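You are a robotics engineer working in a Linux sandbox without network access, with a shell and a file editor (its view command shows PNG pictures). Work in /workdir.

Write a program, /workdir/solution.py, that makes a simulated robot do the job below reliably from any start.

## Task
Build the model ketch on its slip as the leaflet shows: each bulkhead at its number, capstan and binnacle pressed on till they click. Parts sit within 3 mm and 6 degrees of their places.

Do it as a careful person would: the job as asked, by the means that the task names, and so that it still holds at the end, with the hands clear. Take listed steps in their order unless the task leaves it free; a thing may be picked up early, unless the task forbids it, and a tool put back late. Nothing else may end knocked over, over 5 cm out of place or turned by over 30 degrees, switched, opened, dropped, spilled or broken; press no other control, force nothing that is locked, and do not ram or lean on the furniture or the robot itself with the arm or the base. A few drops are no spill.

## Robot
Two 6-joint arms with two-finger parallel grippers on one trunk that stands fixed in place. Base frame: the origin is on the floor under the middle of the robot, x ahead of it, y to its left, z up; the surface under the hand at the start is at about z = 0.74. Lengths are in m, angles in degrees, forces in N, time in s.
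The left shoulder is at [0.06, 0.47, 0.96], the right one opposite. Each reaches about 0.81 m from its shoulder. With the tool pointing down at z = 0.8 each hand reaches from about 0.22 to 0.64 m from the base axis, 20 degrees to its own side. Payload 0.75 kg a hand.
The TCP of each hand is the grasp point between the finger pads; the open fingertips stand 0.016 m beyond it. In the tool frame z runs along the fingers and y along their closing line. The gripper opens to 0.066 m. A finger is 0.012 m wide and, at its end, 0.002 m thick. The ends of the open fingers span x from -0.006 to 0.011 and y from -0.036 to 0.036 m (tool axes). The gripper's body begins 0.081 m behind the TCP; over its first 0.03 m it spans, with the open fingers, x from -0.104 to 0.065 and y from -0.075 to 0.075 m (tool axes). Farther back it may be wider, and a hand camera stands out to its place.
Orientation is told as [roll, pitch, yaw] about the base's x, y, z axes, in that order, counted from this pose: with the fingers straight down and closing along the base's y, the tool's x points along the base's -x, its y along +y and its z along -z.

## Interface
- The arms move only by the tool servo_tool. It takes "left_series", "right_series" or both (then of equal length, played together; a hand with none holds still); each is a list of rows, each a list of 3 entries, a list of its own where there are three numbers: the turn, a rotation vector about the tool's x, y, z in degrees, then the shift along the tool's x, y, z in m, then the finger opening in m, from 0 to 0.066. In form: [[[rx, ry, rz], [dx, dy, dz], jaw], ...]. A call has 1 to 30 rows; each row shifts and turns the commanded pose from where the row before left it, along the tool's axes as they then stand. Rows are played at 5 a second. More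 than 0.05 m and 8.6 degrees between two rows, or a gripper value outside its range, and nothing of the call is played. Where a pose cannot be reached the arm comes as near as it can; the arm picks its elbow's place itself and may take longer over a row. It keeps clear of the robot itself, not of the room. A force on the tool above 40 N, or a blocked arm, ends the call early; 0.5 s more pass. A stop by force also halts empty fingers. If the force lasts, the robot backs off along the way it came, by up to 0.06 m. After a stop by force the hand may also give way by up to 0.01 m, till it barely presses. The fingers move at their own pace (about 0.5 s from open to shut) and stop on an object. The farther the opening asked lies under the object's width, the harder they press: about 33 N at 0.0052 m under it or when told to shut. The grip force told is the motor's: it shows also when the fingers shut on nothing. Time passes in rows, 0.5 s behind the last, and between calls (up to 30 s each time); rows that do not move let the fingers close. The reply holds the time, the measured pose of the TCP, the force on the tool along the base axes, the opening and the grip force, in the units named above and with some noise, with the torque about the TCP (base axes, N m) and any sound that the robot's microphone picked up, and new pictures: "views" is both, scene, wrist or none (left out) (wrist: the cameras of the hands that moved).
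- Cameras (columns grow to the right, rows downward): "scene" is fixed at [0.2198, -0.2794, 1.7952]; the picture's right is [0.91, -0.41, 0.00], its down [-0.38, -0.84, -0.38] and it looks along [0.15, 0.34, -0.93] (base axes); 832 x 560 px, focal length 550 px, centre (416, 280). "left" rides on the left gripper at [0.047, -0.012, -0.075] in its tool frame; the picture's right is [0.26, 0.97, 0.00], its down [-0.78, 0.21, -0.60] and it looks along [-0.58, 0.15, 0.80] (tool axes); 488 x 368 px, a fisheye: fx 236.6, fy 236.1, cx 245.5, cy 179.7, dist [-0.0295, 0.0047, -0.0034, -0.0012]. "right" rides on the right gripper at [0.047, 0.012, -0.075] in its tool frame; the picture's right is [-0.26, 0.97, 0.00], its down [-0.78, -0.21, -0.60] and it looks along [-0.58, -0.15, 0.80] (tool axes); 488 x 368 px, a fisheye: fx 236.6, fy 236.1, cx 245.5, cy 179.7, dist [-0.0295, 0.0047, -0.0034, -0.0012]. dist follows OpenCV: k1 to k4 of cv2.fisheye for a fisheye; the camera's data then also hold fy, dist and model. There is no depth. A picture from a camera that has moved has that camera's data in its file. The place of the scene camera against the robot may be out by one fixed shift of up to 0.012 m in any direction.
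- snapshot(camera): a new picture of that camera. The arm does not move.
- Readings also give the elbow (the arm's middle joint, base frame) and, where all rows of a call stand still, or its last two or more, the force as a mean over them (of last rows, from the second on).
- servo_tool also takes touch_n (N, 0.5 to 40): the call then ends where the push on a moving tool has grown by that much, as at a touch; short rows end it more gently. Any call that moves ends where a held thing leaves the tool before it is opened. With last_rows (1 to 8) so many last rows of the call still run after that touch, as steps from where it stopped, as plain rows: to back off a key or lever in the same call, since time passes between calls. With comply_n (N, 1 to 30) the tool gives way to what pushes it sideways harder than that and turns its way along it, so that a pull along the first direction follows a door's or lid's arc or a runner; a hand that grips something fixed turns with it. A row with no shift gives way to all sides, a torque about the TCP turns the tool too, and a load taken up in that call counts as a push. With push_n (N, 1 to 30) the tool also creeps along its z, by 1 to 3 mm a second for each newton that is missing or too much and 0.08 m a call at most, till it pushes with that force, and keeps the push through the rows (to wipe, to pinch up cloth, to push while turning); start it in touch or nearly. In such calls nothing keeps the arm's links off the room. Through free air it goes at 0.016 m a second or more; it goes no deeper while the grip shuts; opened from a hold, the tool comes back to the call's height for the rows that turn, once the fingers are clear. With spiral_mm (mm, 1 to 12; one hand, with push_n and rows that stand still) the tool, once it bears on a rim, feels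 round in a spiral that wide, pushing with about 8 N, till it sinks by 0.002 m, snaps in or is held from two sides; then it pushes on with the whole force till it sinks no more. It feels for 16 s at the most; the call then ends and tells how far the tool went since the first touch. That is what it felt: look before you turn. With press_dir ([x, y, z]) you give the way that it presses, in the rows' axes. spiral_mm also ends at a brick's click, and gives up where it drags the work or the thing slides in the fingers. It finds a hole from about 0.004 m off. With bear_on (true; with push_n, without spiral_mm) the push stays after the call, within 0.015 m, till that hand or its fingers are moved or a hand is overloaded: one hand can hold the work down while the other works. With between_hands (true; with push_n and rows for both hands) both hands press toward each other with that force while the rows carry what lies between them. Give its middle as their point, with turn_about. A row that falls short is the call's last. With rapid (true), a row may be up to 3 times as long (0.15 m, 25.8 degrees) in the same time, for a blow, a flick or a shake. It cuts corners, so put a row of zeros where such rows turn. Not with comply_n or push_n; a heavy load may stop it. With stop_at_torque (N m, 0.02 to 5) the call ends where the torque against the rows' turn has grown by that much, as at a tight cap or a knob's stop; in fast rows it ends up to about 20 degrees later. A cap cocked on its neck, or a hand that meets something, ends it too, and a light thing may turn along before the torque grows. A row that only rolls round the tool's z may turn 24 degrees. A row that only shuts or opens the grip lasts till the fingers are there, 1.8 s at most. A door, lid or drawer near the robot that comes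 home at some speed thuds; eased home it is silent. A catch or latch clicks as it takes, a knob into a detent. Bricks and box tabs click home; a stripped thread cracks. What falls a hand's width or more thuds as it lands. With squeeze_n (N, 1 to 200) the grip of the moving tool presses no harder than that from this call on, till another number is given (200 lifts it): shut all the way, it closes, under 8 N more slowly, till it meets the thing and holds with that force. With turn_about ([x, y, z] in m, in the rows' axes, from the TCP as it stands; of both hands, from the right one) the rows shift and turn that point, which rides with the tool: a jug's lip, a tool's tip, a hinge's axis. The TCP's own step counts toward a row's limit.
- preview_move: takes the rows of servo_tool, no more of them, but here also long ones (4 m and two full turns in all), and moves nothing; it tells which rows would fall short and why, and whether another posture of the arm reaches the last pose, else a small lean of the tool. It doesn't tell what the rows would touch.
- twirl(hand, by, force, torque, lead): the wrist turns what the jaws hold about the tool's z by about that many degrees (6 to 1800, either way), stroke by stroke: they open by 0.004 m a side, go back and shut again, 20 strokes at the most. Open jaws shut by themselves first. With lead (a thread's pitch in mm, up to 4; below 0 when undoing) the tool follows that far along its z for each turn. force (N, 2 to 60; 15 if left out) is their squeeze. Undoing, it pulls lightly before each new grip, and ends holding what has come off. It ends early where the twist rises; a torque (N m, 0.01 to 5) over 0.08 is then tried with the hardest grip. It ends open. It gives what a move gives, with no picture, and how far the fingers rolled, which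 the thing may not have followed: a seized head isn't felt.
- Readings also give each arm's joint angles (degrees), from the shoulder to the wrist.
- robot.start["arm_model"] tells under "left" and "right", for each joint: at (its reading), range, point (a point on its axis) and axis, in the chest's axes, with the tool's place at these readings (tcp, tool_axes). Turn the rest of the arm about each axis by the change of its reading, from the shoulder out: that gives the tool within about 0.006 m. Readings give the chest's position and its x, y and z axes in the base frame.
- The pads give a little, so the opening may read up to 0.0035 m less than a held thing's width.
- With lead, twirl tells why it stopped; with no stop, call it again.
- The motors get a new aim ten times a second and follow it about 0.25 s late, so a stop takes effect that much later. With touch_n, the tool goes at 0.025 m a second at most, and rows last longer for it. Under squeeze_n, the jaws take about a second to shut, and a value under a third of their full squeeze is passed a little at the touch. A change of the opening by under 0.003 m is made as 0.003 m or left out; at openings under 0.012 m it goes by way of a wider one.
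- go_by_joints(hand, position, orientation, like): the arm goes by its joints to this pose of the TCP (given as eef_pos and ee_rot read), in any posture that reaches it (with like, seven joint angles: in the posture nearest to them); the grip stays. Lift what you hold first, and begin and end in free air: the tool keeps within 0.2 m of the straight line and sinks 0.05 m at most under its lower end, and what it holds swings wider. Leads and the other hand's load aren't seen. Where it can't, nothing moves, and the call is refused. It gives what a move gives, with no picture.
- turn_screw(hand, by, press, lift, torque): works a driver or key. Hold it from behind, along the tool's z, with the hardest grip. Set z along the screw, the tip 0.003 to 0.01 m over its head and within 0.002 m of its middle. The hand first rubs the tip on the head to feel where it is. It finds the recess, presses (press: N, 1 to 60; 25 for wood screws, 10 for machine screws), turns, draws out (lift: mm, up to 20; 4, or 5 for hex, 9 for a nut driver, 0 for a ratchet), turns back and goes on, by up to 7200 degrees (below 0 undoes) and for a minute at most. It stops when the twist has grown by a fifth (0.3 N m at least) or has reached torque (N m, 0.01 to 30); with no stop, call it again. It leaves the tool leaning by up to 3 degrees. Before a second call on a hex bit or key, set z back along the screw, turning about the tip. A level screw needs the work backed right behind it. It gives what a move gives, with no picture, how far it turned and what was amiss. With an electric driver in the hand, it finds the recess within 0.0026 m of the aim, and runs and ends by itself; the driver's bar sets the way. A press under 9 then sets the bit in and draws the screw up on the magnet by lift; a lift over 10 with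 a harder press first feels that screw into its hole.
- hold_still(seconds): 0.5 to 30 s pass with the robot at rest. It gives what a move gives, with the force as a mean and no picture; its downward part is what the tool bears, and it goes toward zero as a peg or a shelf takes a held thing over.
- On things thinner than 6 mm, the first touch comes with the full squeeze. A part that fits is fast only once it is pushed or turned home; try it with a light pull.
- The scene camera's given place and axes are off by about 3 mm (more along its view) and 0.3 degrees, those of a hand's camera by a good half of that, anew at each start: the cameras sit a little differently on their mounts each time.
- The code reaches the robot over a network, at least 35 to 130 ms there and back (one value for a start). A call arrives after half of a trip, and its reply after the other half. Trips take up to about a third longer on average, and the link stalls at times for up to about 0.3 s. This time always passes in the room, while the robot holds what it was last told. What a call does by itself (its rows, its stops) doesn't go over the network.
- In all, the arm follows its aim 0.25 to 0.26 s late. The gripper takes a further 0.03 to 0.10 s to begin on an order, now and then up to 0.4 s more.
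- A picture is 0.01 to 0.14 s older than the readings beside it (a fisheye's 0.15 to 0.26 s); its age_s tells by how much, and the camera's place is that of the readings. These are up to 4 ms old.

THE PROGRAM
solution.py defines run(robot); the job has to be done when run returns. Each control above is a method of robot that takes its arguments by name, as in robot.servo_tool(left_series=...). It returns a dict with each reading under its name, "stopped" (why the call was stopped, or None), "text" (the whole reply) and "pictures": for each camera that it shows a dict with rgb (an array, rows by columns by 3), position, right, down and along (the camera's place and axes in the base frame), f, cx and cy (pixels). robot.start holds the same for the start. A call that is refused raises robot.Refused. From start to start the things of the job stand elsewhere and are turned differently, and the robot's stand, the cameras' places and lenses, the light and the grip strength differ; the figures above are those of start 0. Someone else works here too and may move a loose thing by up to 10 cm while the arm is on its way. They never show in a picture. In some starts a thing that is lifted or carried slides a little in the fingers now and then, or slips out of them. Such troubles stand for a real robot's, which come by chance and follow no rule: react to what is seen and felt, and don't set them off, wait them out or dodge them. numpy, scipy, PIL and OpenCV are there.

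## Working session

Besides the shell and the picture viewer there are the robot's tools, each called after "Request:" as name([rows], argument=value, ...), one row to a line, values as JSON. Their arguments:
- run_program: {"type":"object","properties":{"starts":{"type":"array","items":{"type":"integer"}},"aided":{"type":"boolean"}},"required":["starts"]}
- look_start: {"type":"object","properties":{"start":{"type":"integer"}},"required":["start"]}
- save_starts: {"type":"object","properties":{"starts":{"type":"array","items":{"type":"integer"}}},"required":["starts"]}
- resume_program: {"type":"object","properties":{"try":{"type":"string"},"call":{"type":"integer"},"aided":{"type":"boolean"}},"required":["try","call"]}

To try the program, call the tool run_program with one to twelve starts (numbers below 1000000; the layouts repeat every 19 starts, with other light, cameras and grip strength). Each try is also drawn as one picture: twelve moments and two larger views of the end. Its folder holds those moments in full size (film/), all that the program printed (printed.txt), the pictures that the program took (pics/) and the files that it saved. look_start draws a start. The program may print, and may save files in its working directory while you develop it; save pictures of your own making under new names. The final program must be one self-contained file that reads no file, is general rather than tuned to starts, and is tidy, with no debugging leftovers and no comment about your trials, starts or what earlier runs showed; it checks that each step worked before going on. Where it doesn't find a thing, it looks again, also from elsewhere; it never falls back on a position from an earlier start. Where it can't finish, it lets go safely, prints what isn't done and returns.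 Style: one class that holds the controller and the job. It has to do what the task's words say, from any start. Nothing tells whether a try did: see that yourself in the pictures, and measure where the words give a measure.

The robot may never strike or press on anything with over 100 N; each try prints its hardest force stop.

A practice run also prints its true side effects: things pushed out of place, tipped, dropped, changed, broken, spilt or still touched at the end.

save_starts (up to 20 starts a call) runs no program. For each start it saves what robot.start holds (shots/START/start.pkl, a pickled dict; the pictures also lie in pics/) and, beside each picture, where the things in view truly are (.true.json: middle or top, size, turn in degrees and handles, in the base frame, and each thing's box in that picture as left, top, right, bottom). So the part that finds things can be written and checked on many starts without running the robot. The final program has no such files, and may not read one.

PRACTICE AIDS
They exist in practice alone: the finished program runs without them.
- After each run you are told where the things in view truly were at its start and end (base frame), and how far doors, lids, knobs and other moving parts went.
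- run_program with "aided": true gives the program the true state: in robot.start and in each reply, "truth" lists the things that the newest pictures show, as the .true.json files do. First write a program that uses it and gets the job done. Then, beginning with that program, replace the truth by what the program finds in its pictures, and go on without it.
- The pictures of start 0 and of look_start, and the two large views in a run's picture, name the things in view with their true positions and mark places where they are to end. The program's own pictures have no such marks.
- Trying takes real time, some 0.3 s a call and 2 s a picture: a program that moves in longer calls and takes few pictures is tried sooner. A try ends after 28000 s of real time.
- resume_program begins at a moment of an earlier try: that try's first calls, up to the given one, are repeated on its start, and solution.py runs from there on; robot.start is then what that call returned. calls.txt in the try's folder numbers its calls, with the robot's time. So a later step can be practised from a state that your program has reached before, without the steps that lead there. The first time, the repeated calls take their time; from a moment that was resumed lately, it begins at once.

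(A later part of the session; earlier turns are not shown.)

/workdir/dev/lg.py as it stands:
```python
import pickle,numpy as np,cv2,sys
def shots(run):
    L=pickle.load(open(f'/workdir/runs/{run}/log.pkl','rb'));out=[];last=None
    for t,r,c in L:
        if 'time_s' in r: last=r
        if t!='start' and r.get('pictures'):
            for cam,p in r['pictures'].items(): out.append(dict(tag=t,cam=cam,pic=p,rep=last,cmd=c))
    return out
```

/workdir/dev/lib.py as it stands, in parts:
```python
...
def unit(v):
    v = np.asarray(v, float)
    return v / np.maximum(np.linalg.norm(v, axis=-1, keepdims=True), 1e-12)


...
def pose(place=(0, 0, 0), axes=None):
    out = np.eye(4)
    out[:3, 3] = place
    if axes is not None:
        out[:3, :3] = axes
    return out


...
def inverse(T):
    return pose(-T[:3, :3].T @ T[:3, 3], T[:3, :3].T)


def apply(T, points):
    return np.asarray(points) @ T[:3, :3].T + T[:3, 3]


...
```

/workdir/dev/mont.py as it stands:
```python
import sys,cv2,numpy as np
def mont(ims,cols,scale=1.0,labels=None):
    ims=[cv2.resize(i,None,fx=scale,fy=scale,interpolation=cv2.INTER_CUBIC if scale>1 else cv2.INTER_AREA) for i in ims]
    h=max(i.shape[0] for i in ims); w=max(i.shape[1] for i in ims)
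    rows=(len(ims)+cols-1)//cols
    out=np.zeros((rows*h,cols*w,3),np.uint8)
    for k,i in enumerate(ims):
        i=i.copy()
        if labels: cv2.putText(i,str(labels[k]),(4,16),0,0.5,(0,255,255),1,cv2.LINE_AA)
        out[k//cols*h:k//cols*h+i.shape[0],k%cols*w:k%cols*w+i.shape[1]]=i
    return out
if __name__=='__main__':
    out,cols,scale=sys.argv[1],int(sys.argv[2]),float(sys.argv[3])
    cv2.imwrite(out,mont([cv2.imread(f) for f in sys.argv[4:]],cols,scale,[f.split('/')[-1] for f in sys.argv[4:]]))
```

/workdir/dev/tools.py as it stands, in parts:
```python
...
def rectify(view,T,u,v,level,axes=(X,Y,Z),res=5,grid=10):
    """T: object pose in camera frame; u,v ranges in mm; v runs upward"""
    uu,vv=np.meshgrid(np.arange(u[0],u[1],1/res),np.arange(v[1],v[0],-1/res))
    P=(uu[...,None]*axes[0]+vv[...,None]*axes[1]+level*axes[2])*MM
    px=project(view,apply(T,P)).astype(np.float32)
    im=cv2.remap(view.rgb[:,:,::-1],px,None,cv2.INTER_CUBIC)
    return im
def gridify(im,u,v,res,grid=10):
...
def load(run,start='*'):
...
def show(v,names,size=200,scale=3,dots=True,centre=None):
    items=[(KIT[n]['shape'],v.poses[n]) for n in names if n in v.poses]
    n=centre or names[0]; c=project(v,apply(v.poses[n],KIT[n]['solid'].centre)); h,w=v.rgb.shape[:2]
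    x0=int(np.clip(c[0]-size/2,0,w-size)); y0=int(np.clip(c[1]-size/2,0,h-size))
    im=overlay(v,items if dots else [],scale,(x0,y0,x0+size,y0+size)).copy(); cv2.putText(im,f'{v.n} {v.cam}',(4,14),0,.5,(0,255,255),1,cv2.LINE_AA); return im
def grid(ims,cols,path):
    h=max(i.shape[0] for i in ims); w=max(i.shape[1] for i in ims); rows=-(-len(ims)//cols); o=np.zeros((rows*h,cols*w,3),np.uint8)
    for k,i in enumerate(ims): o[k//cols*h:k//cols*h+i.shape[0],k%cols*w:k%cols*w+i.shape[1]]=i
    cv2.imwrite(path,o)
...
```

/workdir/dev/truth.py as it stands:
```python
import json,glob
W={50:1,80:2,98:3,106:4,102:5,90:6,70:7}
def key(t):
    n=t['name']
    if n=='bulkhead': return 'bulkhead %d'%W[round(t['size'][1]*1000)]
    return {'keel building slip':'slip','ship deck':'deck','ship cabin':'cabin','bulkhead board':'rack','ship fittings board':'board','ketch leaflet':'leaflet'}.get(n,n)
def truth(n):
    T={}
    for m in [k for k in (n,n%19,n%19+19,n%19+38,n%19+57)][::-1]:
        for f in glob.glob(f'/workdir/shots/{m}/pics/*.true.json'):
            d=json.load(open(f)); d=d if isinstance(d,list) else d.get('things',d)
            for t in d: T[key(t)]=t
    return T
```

Request:
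resume_program(try="021_start0", call=402, aided=true)

```text
start 0: the program ran to its end; ended at 705 s after 59 calls; force stops 0; side effects: none; picture: runs/022_start0/film.png
truly, at the start (base frame, m): keel building slip middle [0.552, 0.097, 0.791], turned -87.0 degrees; bulkhead middle [0.426, 0.439, 0.773], turned -2.0 degrees; bulkhead middle [0.558, 0.435, 0.773], turned -2.0 degrees; bulkhead middle [0.338, 0.442, 0.773], turned -2.0 degrees; bulkhead middle [0.602, 0.433, 0.773], turned -2.0 degrees; bulkhead middle [0.47, 0.438, 0.773], turned -2.0 degrees; bulkhead middle [0.382, 0.44, 0.773], turned -2.0 degrees; bulkhead middle [0.514, 0.436, 0.773], turned -2.0 degrees; ship deck middle [0.453, -0.192, 0.76], turned 0.0 degrees; ship cabin middle [0.274, -0.288, 0.758], turned -47.0 degrees; dinghy middle [0.629, -0.266, 0.753], turned -90.0 degrees; short mast middle [0.54, -0.308, 0.816], turned -90.0 degrees; tall mast middle [0.59, -0.308, 0.841], turned -90.0 degrees; capstan middle [0.437, -0.324, 0.761], turned -90.0 degrees; binnacle middle [0.485, -0.292, 0.764], turned -90.0 degrees; bulkhead board middle [0.47, 0.438, 0.75], turned -92.0 degrees
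truly, at the end (base frame, m): keel building slip middle [0.373, 0.065, 0.791], turned -61.0 degrees; bulkhead middle [0.389, 0.037, 0.801], turned -57.0 degrees; bulkhead middle [0.369, 0.073, 0.801], turned -59.0 degrees; bulkhead middle [0.349, 0.11, 0.801], turned 119.0 degrees; bulkhead middle [0.328, 0.147, 0.801], turned 119.0 degrees; bulkhead middle [0.308, 0.184, 0.801], turned -61.0 degrees; ship deck middle [0.373, 0.067, 0.838], turned -61.0 degrees; ship cabin middle [0.274, -0.288, 0.758], turned -47.0 degrees; dinghy middle [0.629, -0.266, 0.753], turned -90.0 degrees; short mast middle [0.54, -0.308, 0.816], turned -90.0 degrees; tall mast middle [0.59, -0.308, 0.841], turned -90.0 degrees; capstan middle [0.437, -0.324, 0.761], turned -90.0 degrees; binnacle middle [0.485, -0.292, 0.764], turned -90.0 degrees; bulkhead board middle [0.473, 0.437, 0.75], turned -92.0 degrees; ketch leaflet middle [0.745, 0.111, 0.873], turned -84.0 degrees; ship fittings board middle [0.455, -0.24, 0.755], turned -90.0 degrees
```

```bash
cd /workdir && grep -n "fit right deck" -A200 runs/022_start0/steps.txt | grep -v "  see" | cut -c1-190 | sed 's/^[0-9]*-//' | head -90
```

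```text
47:[429] plan_fit right deck -> (0.000 0.000 0.000 y0 t0) 0.0s
48:[429] fit right deck (0.000 0.000 0.000 y0 t0)
[429] travel right (0.375 0.050 0.900 y29 t25)
[429] travel left arr
[430]         play 19 q 0.17 -32.04 118.76 -2.30 84.79 -1.90 lead 0.18 -1.41 0.32 0.03 0.10 0.03 tau -0.08 -0.32 -2.86 -0.16 -1.82 -0.04
[433]         play 49 q 63.08 41.57 60.40 -17.95 59.75 -135.37 lead 0.23 -0.24 -0.09 -0.24 -0.24 0.11 tau 0.11 -2.17 -1.55 -0.24 -0.31 -0.00
[433] travel left arr
[434]         play 18 q -7.11 40.67 102.75 -80.20 87.93 6.25 lead -0.03 -0.28 -0.54 -0.37 0.58 0.43 tau -1.97 -0.98 1.73 0.97 1.45 -0.04
[434] inspect right deck
60:[436] plan_fit right deck -> (0.000 0.000 0.000 y0 t0) 0.0s
[436] close_in right deck (0.372 0.069 0.826 y-61 t0) 0.02
[437]         play 5 q 62.33 41.92 62.31 -17.68 57.16 -135.42 lead 0.34 -0.21 -0.24 -0.39 -0.06 0.16 tau -0.17 -2.12 -1.63 -0.19 -0.37 -0.01
[438]         play 1 q 62.52 42.40 62.30 -17.89 56.95 -135.10 lead 0.30 -0.38 -0.11 -0.32 -0.21 0.17 tau 0.07 -1.89 -0.83 -0.02 0.21 0.04
[438]       step [ 0.1 -0.4 34.7] [-0.1  0.2 -0.2] lag 0.6 F [-0.7, -0.6, 3.7] w 36.9
[439]         play 1 q 62.57 42.47 62.79 -18.06 56.18 -134.73 lead 0.40 -0.18 -0.41 -0.30 0.16 0.13 tau -0.84 -1.99 -1.67 -0.39 -0.41 -0.02
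[439]       step [ 1.1 -0.5 32. ] [ 0.2  0.1 -0.3] lag 1.3 F [2.7, 1.8, 3.4] w 36.9
[440]         play 1 q 62.77 42.72 63.05 -18.23 55.76 -134.33 lead 0.37 -0.21 -0.36 -0.30 0.14 0.11 tau 0.30 -2.07 -1.90 -0.08 -0.61 0.04
[440]       step [ 0.2 -0.  28.4] [ 0.1  0.1 -0.3] lag 1.3 F [1.4, 3.5, 3.4] w 36.9
[441]         play 1 q 62.95 42.94 63.14 -18.37 55.51 -134.00 lead 0.30 -0.23 -0.16 -0.31 -0.06 0.10 tau 0.01 -2.18 -1.99 -0.20 -0.65 0.01
[441]       step [-0.3  0.5 25.8] [ 0.1  0.1 -0.3] lag 2.2 F [1.9, 3.3, 3.5] w 36.9
[442]         play 1 q 62.96 43.02 63.63 -18.37 55.02 -133.94 lead 0.29 -0.19 -0.36 -0.40 0.06 0.19 tau -0.11 -2.57 -2.14 -0.30 -0.61 -0.01
[442]       step [-0.7 -0.3 22.5] [ 0.1  0.2 -0.2] lag 1.4 F [1.9, 2.9, 4.2] w 36.9
[443]         play 1 q 62.96 43.19 63.71 -18.52 54.71 -133.78 lead 0.24 -0.10 -0.44 -0.30 0.10 0.09 tau 0.04 -1.98 -1.69 -0.16 -0.47 0.01
[443]       step [-0.3  0.  20.6] [ 0.1  0.1 -0.2] lag 2.0 F [1.4, 2.6, 3.3] w 36.9
[444]         play 1 q 62.97 43.61 63.64 -18.47 54.70 -133.81 lead 0.21 -0.43 -0.32 -0.37 -0.03 0.15 tau -0.55 -0.20 1.83 0.07 1.67 0.01
[444]       step [-0.7 -0.3 16.5] [-0.1  0.3 -0.2] lag -0.9 F [-3.9, -7.9, 1.9] w 36.9
[444] inspect right deck
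[447]         play 1 q 62.98 43.85 63.61 -18.57 54.54 -133.78 lead 0.24 -0.36 -0.37 -0.33 -0.09 0.25 tau -1.11 -0.06 1.88 -0.11 1.78 -0.01
[447]       step [-0.2 -0.3 14.2] [-0.3  0.4 -0.1] lag -0.5 F [-2.9, -7.9, 1.9] w 36.9
[448]         play 1 q 63.01 44.00 63.60 -18.70 54.35 -133.63 lead 0.20 -0.29 -0.27 -0.27 -0.19 0.22 tau -0.26 -0.61 1.17 0.01 1.35 -0.03
[448]       step [-0.1  0.2 13. ] [-0.2  0.3 -0.1] lag 0.8 F [-3.2, -5.8, 2.5] w 36.9
[449]         play 1 q 63.01 43.96 63.78 -18.70 54.05 -133.68 lead 0.18 -0.09 -0.24 -0.35 -0.23 0.41 tau -0.46 -3.24 -1.33 -0.16 0.20 -0.04
[449]       step [-0.2  0.5 12.7] [-0.1  0.3  0.1] lag 2.9 F [-0.4, -2.4, 6.0] w 36.9
[450]         play 1 q 62.99 44.01 63.83 -18.76 53.83 -133.56 lead 0.18 -0.02 -0.03 -0.38 -0.39 0.41 tau -0.79 -5.10 -3.38 -0.48 -0.72 -0.06
[450]       step [ 0.3  0.8 12.1] [ 0.   0.2 -0. ] lag 4.8 F [2.5, 1.2, 8.4] w 36.9
[451]         play 1 q 63.00 44.03 63.94 -18.87 53.64 -133.27 lead 0.17 0.04 0.23 -0.38 -0.62 0.29 tau -0.41 -6.03 -3.30 -0.34 -0.29 -0.00
[451]       step [ 0.4  0.9 11.7] [ 0.2  0.2 -0.2] lag 6.8 F [0.4, -0.8, 10.5] w 36.9
[452]         play 9 q 63.03 44.27 64.90 -19.21 52.40 -132.63 lead 0.14 -0.20 -0.73 -0.03 0.62 -0.35 tau -0.68 1.13 2.96 0.22 1.76 0.02
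[452] feel True 6 [-0.1  0.2  4.8] q3 65
[452] push_home right deck (0.372 0.069 0.826 y-61 t0)
[453]         play 1 q 63.03 44.35 64.91 -19.24 52.32 -132.59 lead 0.13 0.01 -0.49 -0.14 0.19 -0.16 tau -0.67 -1.41 0.46 -0.14 1.02 -0.00
[453]       step [-0.1  0.3  4. ] [ 0.3  0.1 -0.3] lag 3.1 F [-2.0, -5.2, 3.6] w 36.9
[454]         play 1 q 63.06 44.67 64.84 -19.45 52.22 -132.46 lead 0.10 0.00 -0.19 -0.07 -0.21 -0.07 tau 0.01 -3.06 -1.44 -0.36 0.31 0.02
[454]       step [0.1 0.3 1.4] [ 0.1  0.1 -0.3] lag 4.5 F [-0.7, -0.3, 6.0] w 36.9
[455]         play 1 q 63.09 44.91 64.80 -19.62 51.96 -132.46 lead 0.08 0.07 0.06 -0.04 -0.45 0.16 tau 0.33 -4.46 -2.47 -0.51 0.06 -0.04
[455]       step [ 0.4  0.8 -0.7] [ 0.1 -0.1 -0.1] lag 6.5 F [-0.5, 1.0, 8.3] w 37.2
[456]         play 1 q 63.08 44.87 64.91 -19.64 51.76 -132.43 lead 0.09 0.43 0.15 -0.16 -0.74 0.36 tau -0.33 -6.62 -2.22 -0.49 0.99 0.01
[456]       step [ 0.5  1.  -0.6] [ 0.2 -0.1 -0.1] lag 10.5 F [-3.2, -5.6, 13.0] w 36.9
[456] let_go right slip
[457]         play 1 q 63.06 44.86 64.93 -19.64 51.74 -132.45 lead 0.10 -0.23 -0.32 0.14 0.33 -0.11 tau 0.40 -3.78 -1.50 -0.17 -0.06 -0.04
[457] withdraw right
[458]         play 0 q 63.06 44.91 64.92 -19.59 51.81 -132.38 lead 0.10 -0.28 -0.31 0.09 0.26 -0.18 tau 0.44 -2.14 -1.76 -0.13 -0.61 -0.02
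[459]         play 8 q 63.10 41.69 61.16 -18.02 58.84 -134.91 lead 0.07 -2.97 -0.63 0.08 -0.12 -0.14 tau 0.11 3.75 2.21 0.26 0.20 -0.05
[459] check_seat deck (0.000 0.000 0.000 y0 t0) left right
[461] calls 461 pictures 9 sim 705 real 126 cpu 11
```

```bash
cd /workdir && cat > dev/c21.py <<'E'
from tools import *
V=load(21,0)
S=[v for v in V if 'dinghy' in getattr(v,'fits',{})]
print([(v.n,v.cam,round(v.fits['dinghy'][1],2)) for v in S])
ims=[show(v,['dinghy'],140,3,d) for v in S[:2] for d in (0,1)]
S=[v for v in V if 'cabin' in getattr(v,'fits',{})]
ims+=[show(v,['cabin'],140,3,d) for v in S[:2] for d in (0,1)]
grid(ims,4,'/workdir/v/a.png')
print(S[0].poses['dinghy'] if 'dinghy' in S[0].poses else '', V[-1].poses['dinghy'])
E
cd dev && python3 c21.py; python3 -c "
import json
for n in (0,1,2,3,4,5,6,7,8,9,10,11,12,13,14,15,16,17,18):
    from truth import truth
    t=truth(n)
    print(n,{k:(v.get('tilt'),round(v['centre'][2],3)) for k,v in t.items() if k in('dinghy','cabin','capstan','binnacle','deck')})
"
```

```text
[(44, 'right', np.float64(0.77))]
 [[-0.048 -0.883  0.468  0.627]
 [ 0.999 -0.05   0.009 -0.259]
 [ 0.016  0.468  0.884  0.749]
 [ 0.     0.     0.     1.   ]]
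0 {'deck': (0, 0.76), 'cabin': (11, 0.758), 'dinghy': (25, 0.753), 'capstan': (0, 0.761), 'binnacle': (0, 0.764)}
1 {'deck': (0, 0.76), 'cabin': (0, 0.761), 'capstan': (0, 0.761), 'binnacle': (125, 0.753), 'dinghy': (0, 0.756)}
2 {'deck': (0, 0.76), 'cabin': (0, 0.761), 'dinghy': (23, 0.753), 'capstan': (90, 0.751), 'binnacle': (90, 0.749)}
3 {'deck': (0, 0.76), 'cabin': (0, 0.761), 'dinghy': (0, 0.756), 'capstan': (0, 0.753), 'binnacle': (88, 0.749)}
4 {'deck': (0, 0.76), 'cabin': (13, 0.758), 'dinghy': (0, 0.756), 'capstan': (0, 0.761), 'binnacle': (90, 0.749)}
5 {'deck': (0, 0.76), 'cabin': (12, 0.758), 'dinghy': (0, 0.756), 'capstan': (90, 0.751), 'binnacle': (126, 0.753)}
6 {'deck': (0, 0.76), 'cabin': (14, 0.759), 'dinghy': (20, 0.755), 'capstan': (0, 0.761), 'binnacle': (126, 0.753)}
7 {'deck': (0, 0.76), 'cabin': (0, 0.761), 'dinghy': (0, 0.756), 'capstan': (0, 0.761), 'binnacle': (90, 0.757)}
8 {'deck': (0, 0.76), 'cabin': (18, 0.76), 'dinghy': (0, 0.756), 'capstan': (90, 0.751), 'binnacle': (112, 0.752)}
9 {'deck': (0, 0.76), 'cabin': (0, 0.761), 'dinghy': (0, 0.756), 'capstan': (0, 0.761), 'binnacle': (88, 0.749)}
10 {'deck': (0, 0.76), 'cabin': (0, 0.761), 'dinghy': (0, 0.756), 'capstan': (0, 0.761), 'binnacle': (90, 0.757)}
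11 {'deck': (0, 0.76), 'cabin': (15, 0.758), 'dinghy': (0, 0.756), 'capstan': (90, 0.751), 'binnacle': (88, 0.749)}
12 {'deck': (0, 0.76), 'cabin': (16, 0.759), 'dinghy': (0, 0.756), 'capstan': (0, 0.761), 'binnacle': (90, 0.757)}
13 {'deck': (0, 0.76), 'cabin': (14, 0.758), 'dinghy': (0, 0.756), 'capstan': (0, 0.753), 'binnacle': (65, 0.755)}
14 {'deck': (0, 0.76), 'cabin': (12, 0.758), 'dinghy': (0, 0.756), 'capstan': (90, 0.751), 'binnacle': (90, 0.757)}
15 {'deck': (0, 0.76), 'cabin': (12, 0.758), 'dinghy': (0, 0.756), 'capstan': (0, 0.761), 'binnacle': (90, 0.757)}
16 {'deck': (0, 0.76), 'cabin': (0, 0.761), 'dinghy': (0, 0.756), 'capstan': (90, 0.751), 'binnacle': (90, 0.757)}
17 {'deck': (0, 0.76), 'cabin': (0, 0.761), 'dinghy': (0, 0.756), 'capstan': (0, 0.761), 'binnacle': (88, 0.749)}
18 {'deck': (0, 0.76), 'cabin': (0, 0.761), 'dinghy': (0, 0.756), 'capstan': (0, 0.761), 'binnacle': (90, 0.749)}
```

View /workdir/v/a.png

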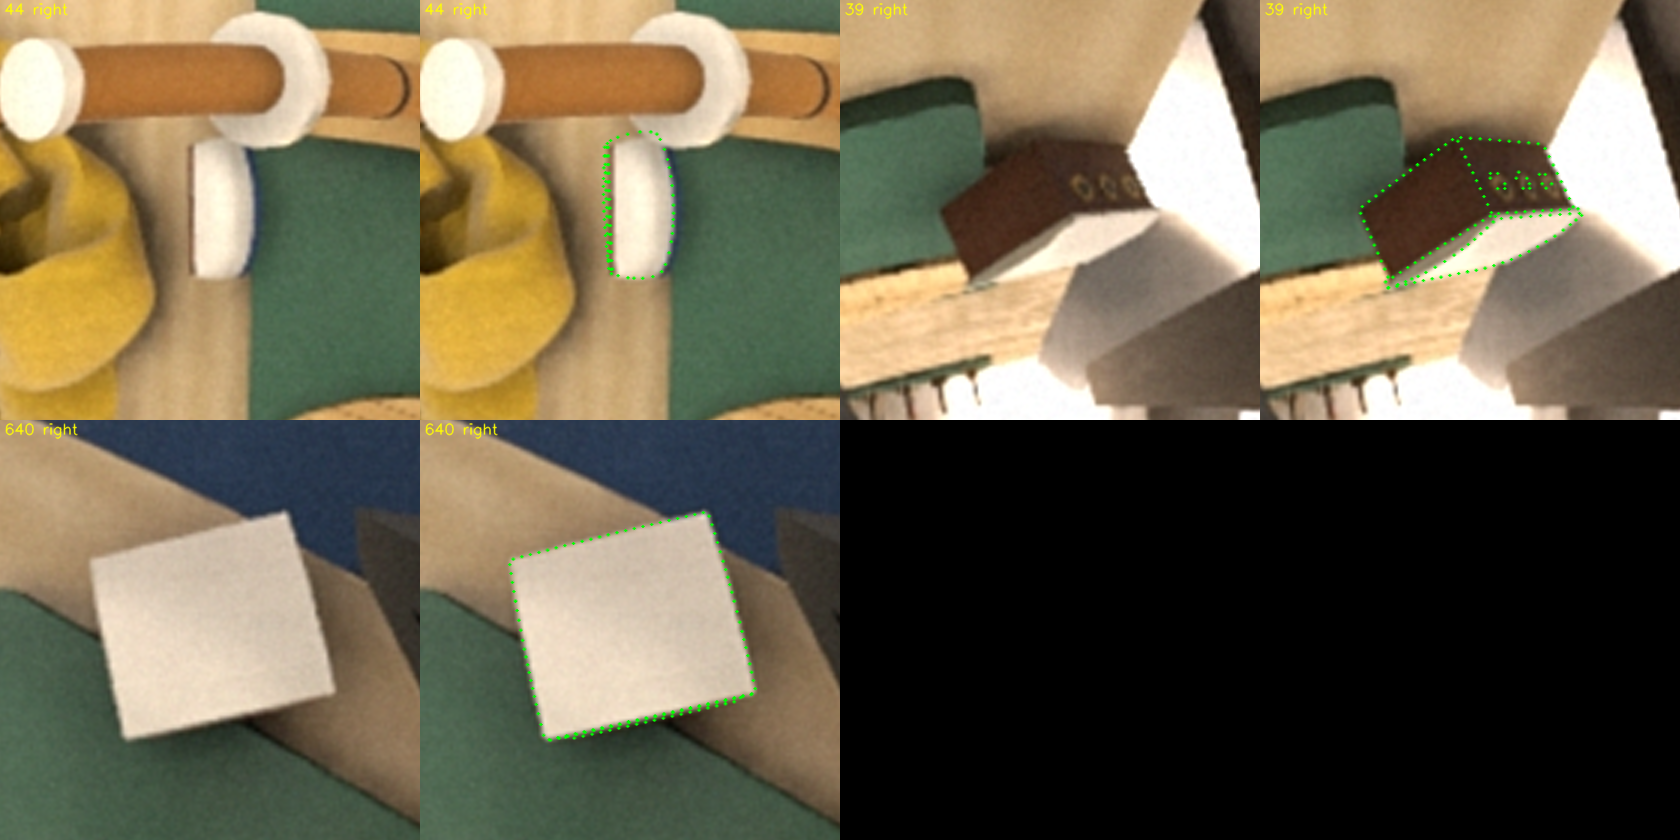

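```bash
cd /workdir && cat > dev/c22.py <<'E'
from tools import *
ims=[]
for st in (0,7,3):
    V=load(21,st)
    S=[v for v in V if 'tall mast' in getattr(v,'fits',{}) and v.cam!='scene']
    print(st,[(v.n,v.cam,round(float(v.fits['tall mast'][1]),2),round(float(v.fits.get('short mast',(0,0))[1]),2)) for v in S])
    for v in S[:2]:
        for n in('short mast','tall mast'):
            T=v.poses[n]; e=apply(inverse(T),v.pose[:3,3]); d=unit(e*(1,1,0)); u=np.cross(Z,d)
            im=rectify(v,T,(-16,16),(-2,196),0,(u,Z,d),res=4); ims.append(gridify(im,(-16,16),(-2,196),4))
grid(ims,12,'/workdir/v/a.png')
E
cd dev && python3 c22.py; python3 -c "
from truth import truth
t=truth(0)
for k in ('short mast','tall mast','dinghy','cabin'): print(t[k])"
```

```text
0 [(21, 'right', 0.0, 0.74), (23, 'right', 0.81, 0.82)]
7 [(21, 'right', 0.8, 0.73), (24, 'right', 0.93, 0.4)]
3 [(21, 'right', 0.96, 0.92), (24, 'right', 0.77, 0.68)]
{'name': 'short mast', 'centre': [0.54, -0.308, 0.816], 'size': [0.017, 0.017, 0.136], 'yaw': -90.0, 'tilt': 0, 'foot_top_z': [0.748, 0.884]}
{'name': 'tall mast', 'centre': [0.59, -0.308, 0.841], 'size': [0.017, 0.017, 0.186], 'yaw': -90.0, 'tilt': 0, 'foot_top_z': [0.748, 0.934]}
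{'name': 'dinghy', 'centre': [0.629, -0.266, 0.753], 'size': [0.047, 0.025, 0.016], 'yaw': -90.0, 'tilt': 25, 'foot_top_z': [0.74, 0.766], 'box': [-10, 129, 0, 143]}
{'name': 'ship cabin', 'centre': [0.274, -0.288, 0.758], 'size': [0.045, 0.041, 0.026], 'yaw': -47.0, 'tilt': 11, 'foot_top_z': [0.74, 0.777]}
```

View /workdir/v/a.png

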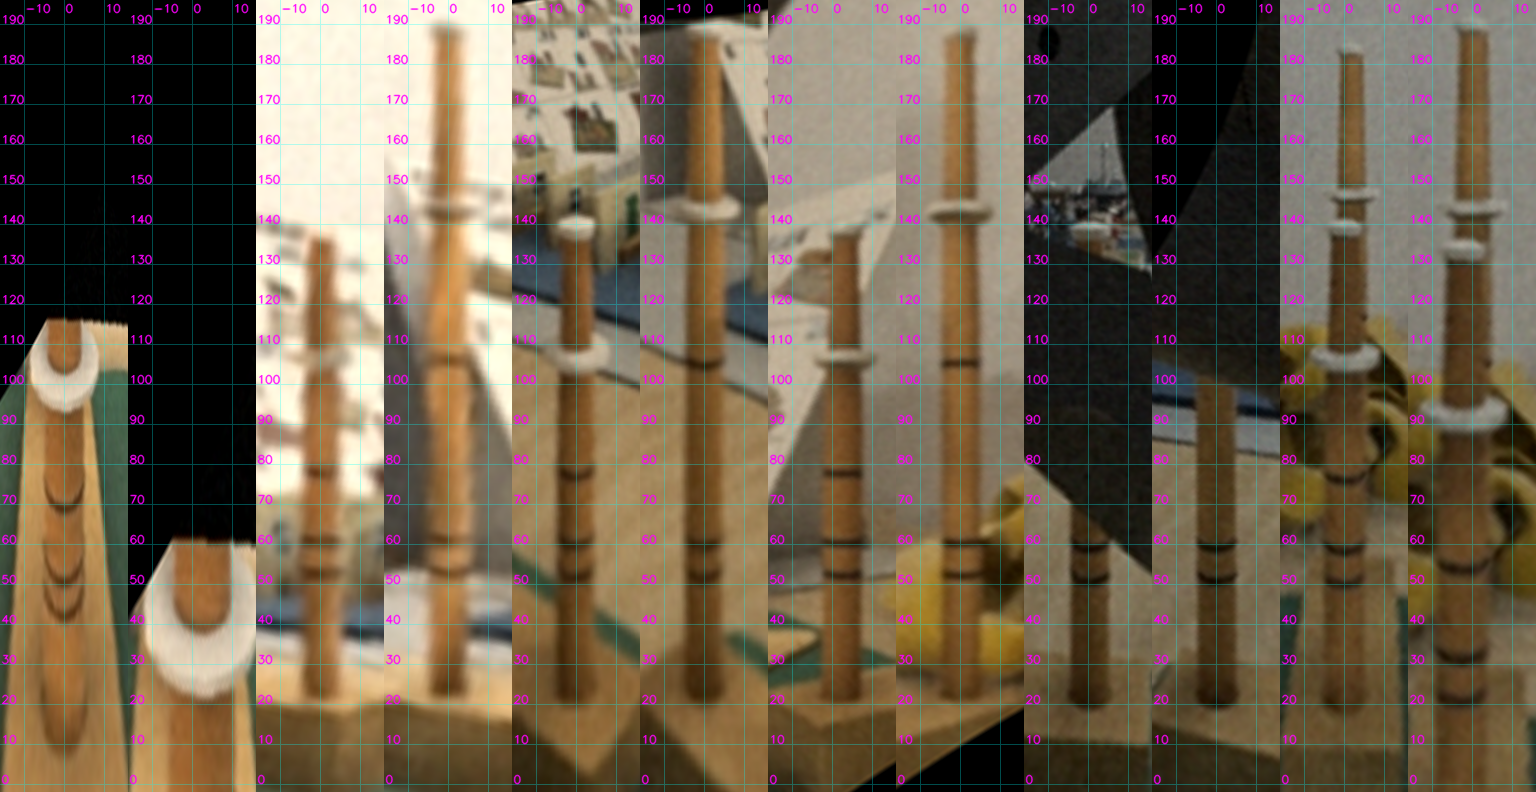

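```bash
cd /workdir && mkdir -p bak/ctx6 && cp src/*.py bak/ctx6/ && grep -n "binnacle" runs/021_start0/log.txt | cut -c1-150 | tail -12; grep -n "checkpoint binnacle" -A140 runs/021_start0/steps.txt | grep -n "check_seat" -A8 | head -12 | cut -c1-120; sed -n 74,88p src/geo.py; sed -n 209,228p src/geo.py; sed -n 50,69p src/seek.py; sed -n 159,185p src/seek.py
```

```text
7:[28] examine rec binnacle rec (0.477 -0.291 0.774 y51 t0)
8:[34] found binnacle (0.488 -0.286 0.749 y-25 t1) [2.8 6.4 0.9] 3s
59:[554] == checkpoint binnacle
60:[554] plan_carry binnacle -> [[right 6 21] 3.10] 0.4s
62:[554] plan_carry binnacle -> [[right 6 21] 3.10] 0.4s
64:[598] plan_carry binnacle -> [[left 7 0] 1.76] 2.5s
67:[637] MOUNTED binnacle [0.3 0.2 0.2] [-0.1  0.2  0. ] sim 937 cpu 87
61:832-[596] check_seat binnacle (0.000 0.000 0.000 y-45 t0) left right
62-833-[598]    see left slip 0.80/109 ok 0.7mm 0.1deg
63-834-[598]    see left deck 0.74/137 ok 0.1mm 0.0deg
64-835-[598]    see right slip 0.00/0 BAD 0.0mm 0.0deg
65-836-[598]    see right deck 0.89/99 ok 0.4mm 0.1deg
66-837-[598]    see left binnacle 0.64/86 ok 0.5mm 0.1deg
67-838-[598]    see right binnacle 0.66/117 ok 0.8mm 0.3deg
68-839-[598] plan_carry binnacle -> [[left 7 0] 1.76] 2.5s
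69-840-[598] take left binnacle 7 0
--
119:890-[635] check_seat binnacle (0.000 0.000 0.000 y45 t0) right left
120-891-[637]    see right slip 0.69/92 ok 0.3mm 0.1deg
def cheapest(costs, further):
    """The index of the lowest cost and that cost, given further costs that are only worked out where they matter."""
    found, best = None, np.inf
    for flat in np.argsort(costs, axis=None):
        index = np.unravel_index(flat, costs.shape)
        if costs[index] >= best:
            break
        total = costs[index] + further(*index)
        if total < best:
            found, best = index, total
    return found, best


# ---------------------------------------------------------------- shapes
# A shape is a list of edges (two ends, the normals of the two faces, sharp or not) to be matched with pictures,
def clearance(bodies, obstacles, enough, least=-np.inf):
    """The smallest gap between two lists of (solid, pose), up to enough; it gives up at a gap under least."""
    gap = enough
    centres = np.array([apply(B, b.centre) for b, B in obstacles])
    radii = np.array([b.radius for b, _ in obstacles])
    for a, A in bodies:
        for k in np.flatnonzero(np.linalg.norm(centres - apply(A, a.centre), axis=1) < radii + a.radius + gap):
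            b, B = obstacles[k]
            for body, other, T in ((b, a, inverse(B) @ A), (a, b, inverse(A) @ B)):
                points, reach = apply(T, other.points), max(gap, 0)
                points = points[((points > body.low - reach) & (points < body.high + reach)).all(1)]
                if not len(points):
                    continue
                heights = body.normals @ points.T + body.offsets[:, None]
                gap = min(gap, np.maximum.reduceat(heights, body.starts).min())
                if gap < least:
                    return gap
    return gap


def spots(views, key, points, taken, count):
    """Those of the points where the pictures best show a spot of the key's colour and size; taken are coats of
    other things, as arrays of corners."""
    score = 0
    for view in views:
        shown = colour_map(view, key.colour) * view.free
        for corners in taken:
            outline = cv2.convexHull(np.clip(project(view, corners), -1e4, 1e4).astype(np.int32))
            cv2.polylines(cv2.fillConvexPoly(shown, outline, 0), [outline], True, 0, 5)
        width = 0.3 * key.size * view.focal[0] / np.linalg.norm(points.mean(0) - view.pose[:3, 3])
        shown = cv2.GaussianBlur(shown, (0, 0), width) - key.outlined * (key.size < 0.1) * cv2.GaussianBlur(shown, (0, 0), 2.5 * width)
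        pixels = project(view, points)
        score = score + np.sqrt(np.maximum(sample(shown, pixels), 0) * in_picture(view, pixels))
    found = []
    while len(found) < count and score.max() > 0.1:
        found.append(points[score.argmax()])
        score = score * (np.linalg.norm(points - found[-1], axis=1) > min(0.6 * key.size, 0.03))
    return found


def any_attitude(views, thing, key, point, others):
    """Fit a thing whose key is at the point, however it is turned."""
    if len(thing.turns) > 2:
        tips = [turn(X * angle * DEG) for angle in range(0, 181, 30)]
    else:
        downs = [down for down in grid_points(*[(-1, 0, 1)] * 3) if 0 < np.abs(down).sum() < 3]
        tips = [Rotation.align_vectors([-Z], [down])[0].as_matrix() for down in downs]
    poses, _ = climb(views, thing, np.array(poses_at(point, key, tips, 16)), play_of(2 * MM, 0), 300)
    poses = poses[distinct(thing, poses, 1, 20 * DEG)[:48]]
    if thing.solid.radius > 0.036:
        poses, _ = climb(views, thing, poses, play_of(2 * MM, 8 * DEG), 24)
    return recognise(views, thing, poses, play_of(3 * MM, 15 * DEG), others)


def any_slide(views, thing, tool, grip, others):
    """Fit a held thing that may have slid and swung between the fingers."""
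    steps = grid_points(*[np.arange(-9, 10, 3) * MM] * 2, np.arange(-48, 49, 6) * DEG)
    poses = np.array([tool @ pose((x, 0, z + 0.01), turn(Y * angle)) @ pose(-Z * 0.01) @ grip for x, z, angle in steps])
    scores = coat_scores(views, thing.coats, poses) - np.sum((steps * (20, 20, 0.3)) ** 2, 1)
    poses = poses[np.argsort(-scores)[:200]]
    poses = poses[distinct(thing, poses, 4 * MM, 8 * DEG)[:24]]
    return recognise(views, thing, np.r_[poses, [tool @ grip]], play_of(2 * MM, 5 * DEG), others)


def aim_off(tries):
    """Where to aim beside the measured seat after so many tries that landed on its rim."""
    return (tries > 1) * 0.9 * MM * np.array([np.cos(2.4 * tries), np.sin(2.4 * tries), 0])
```

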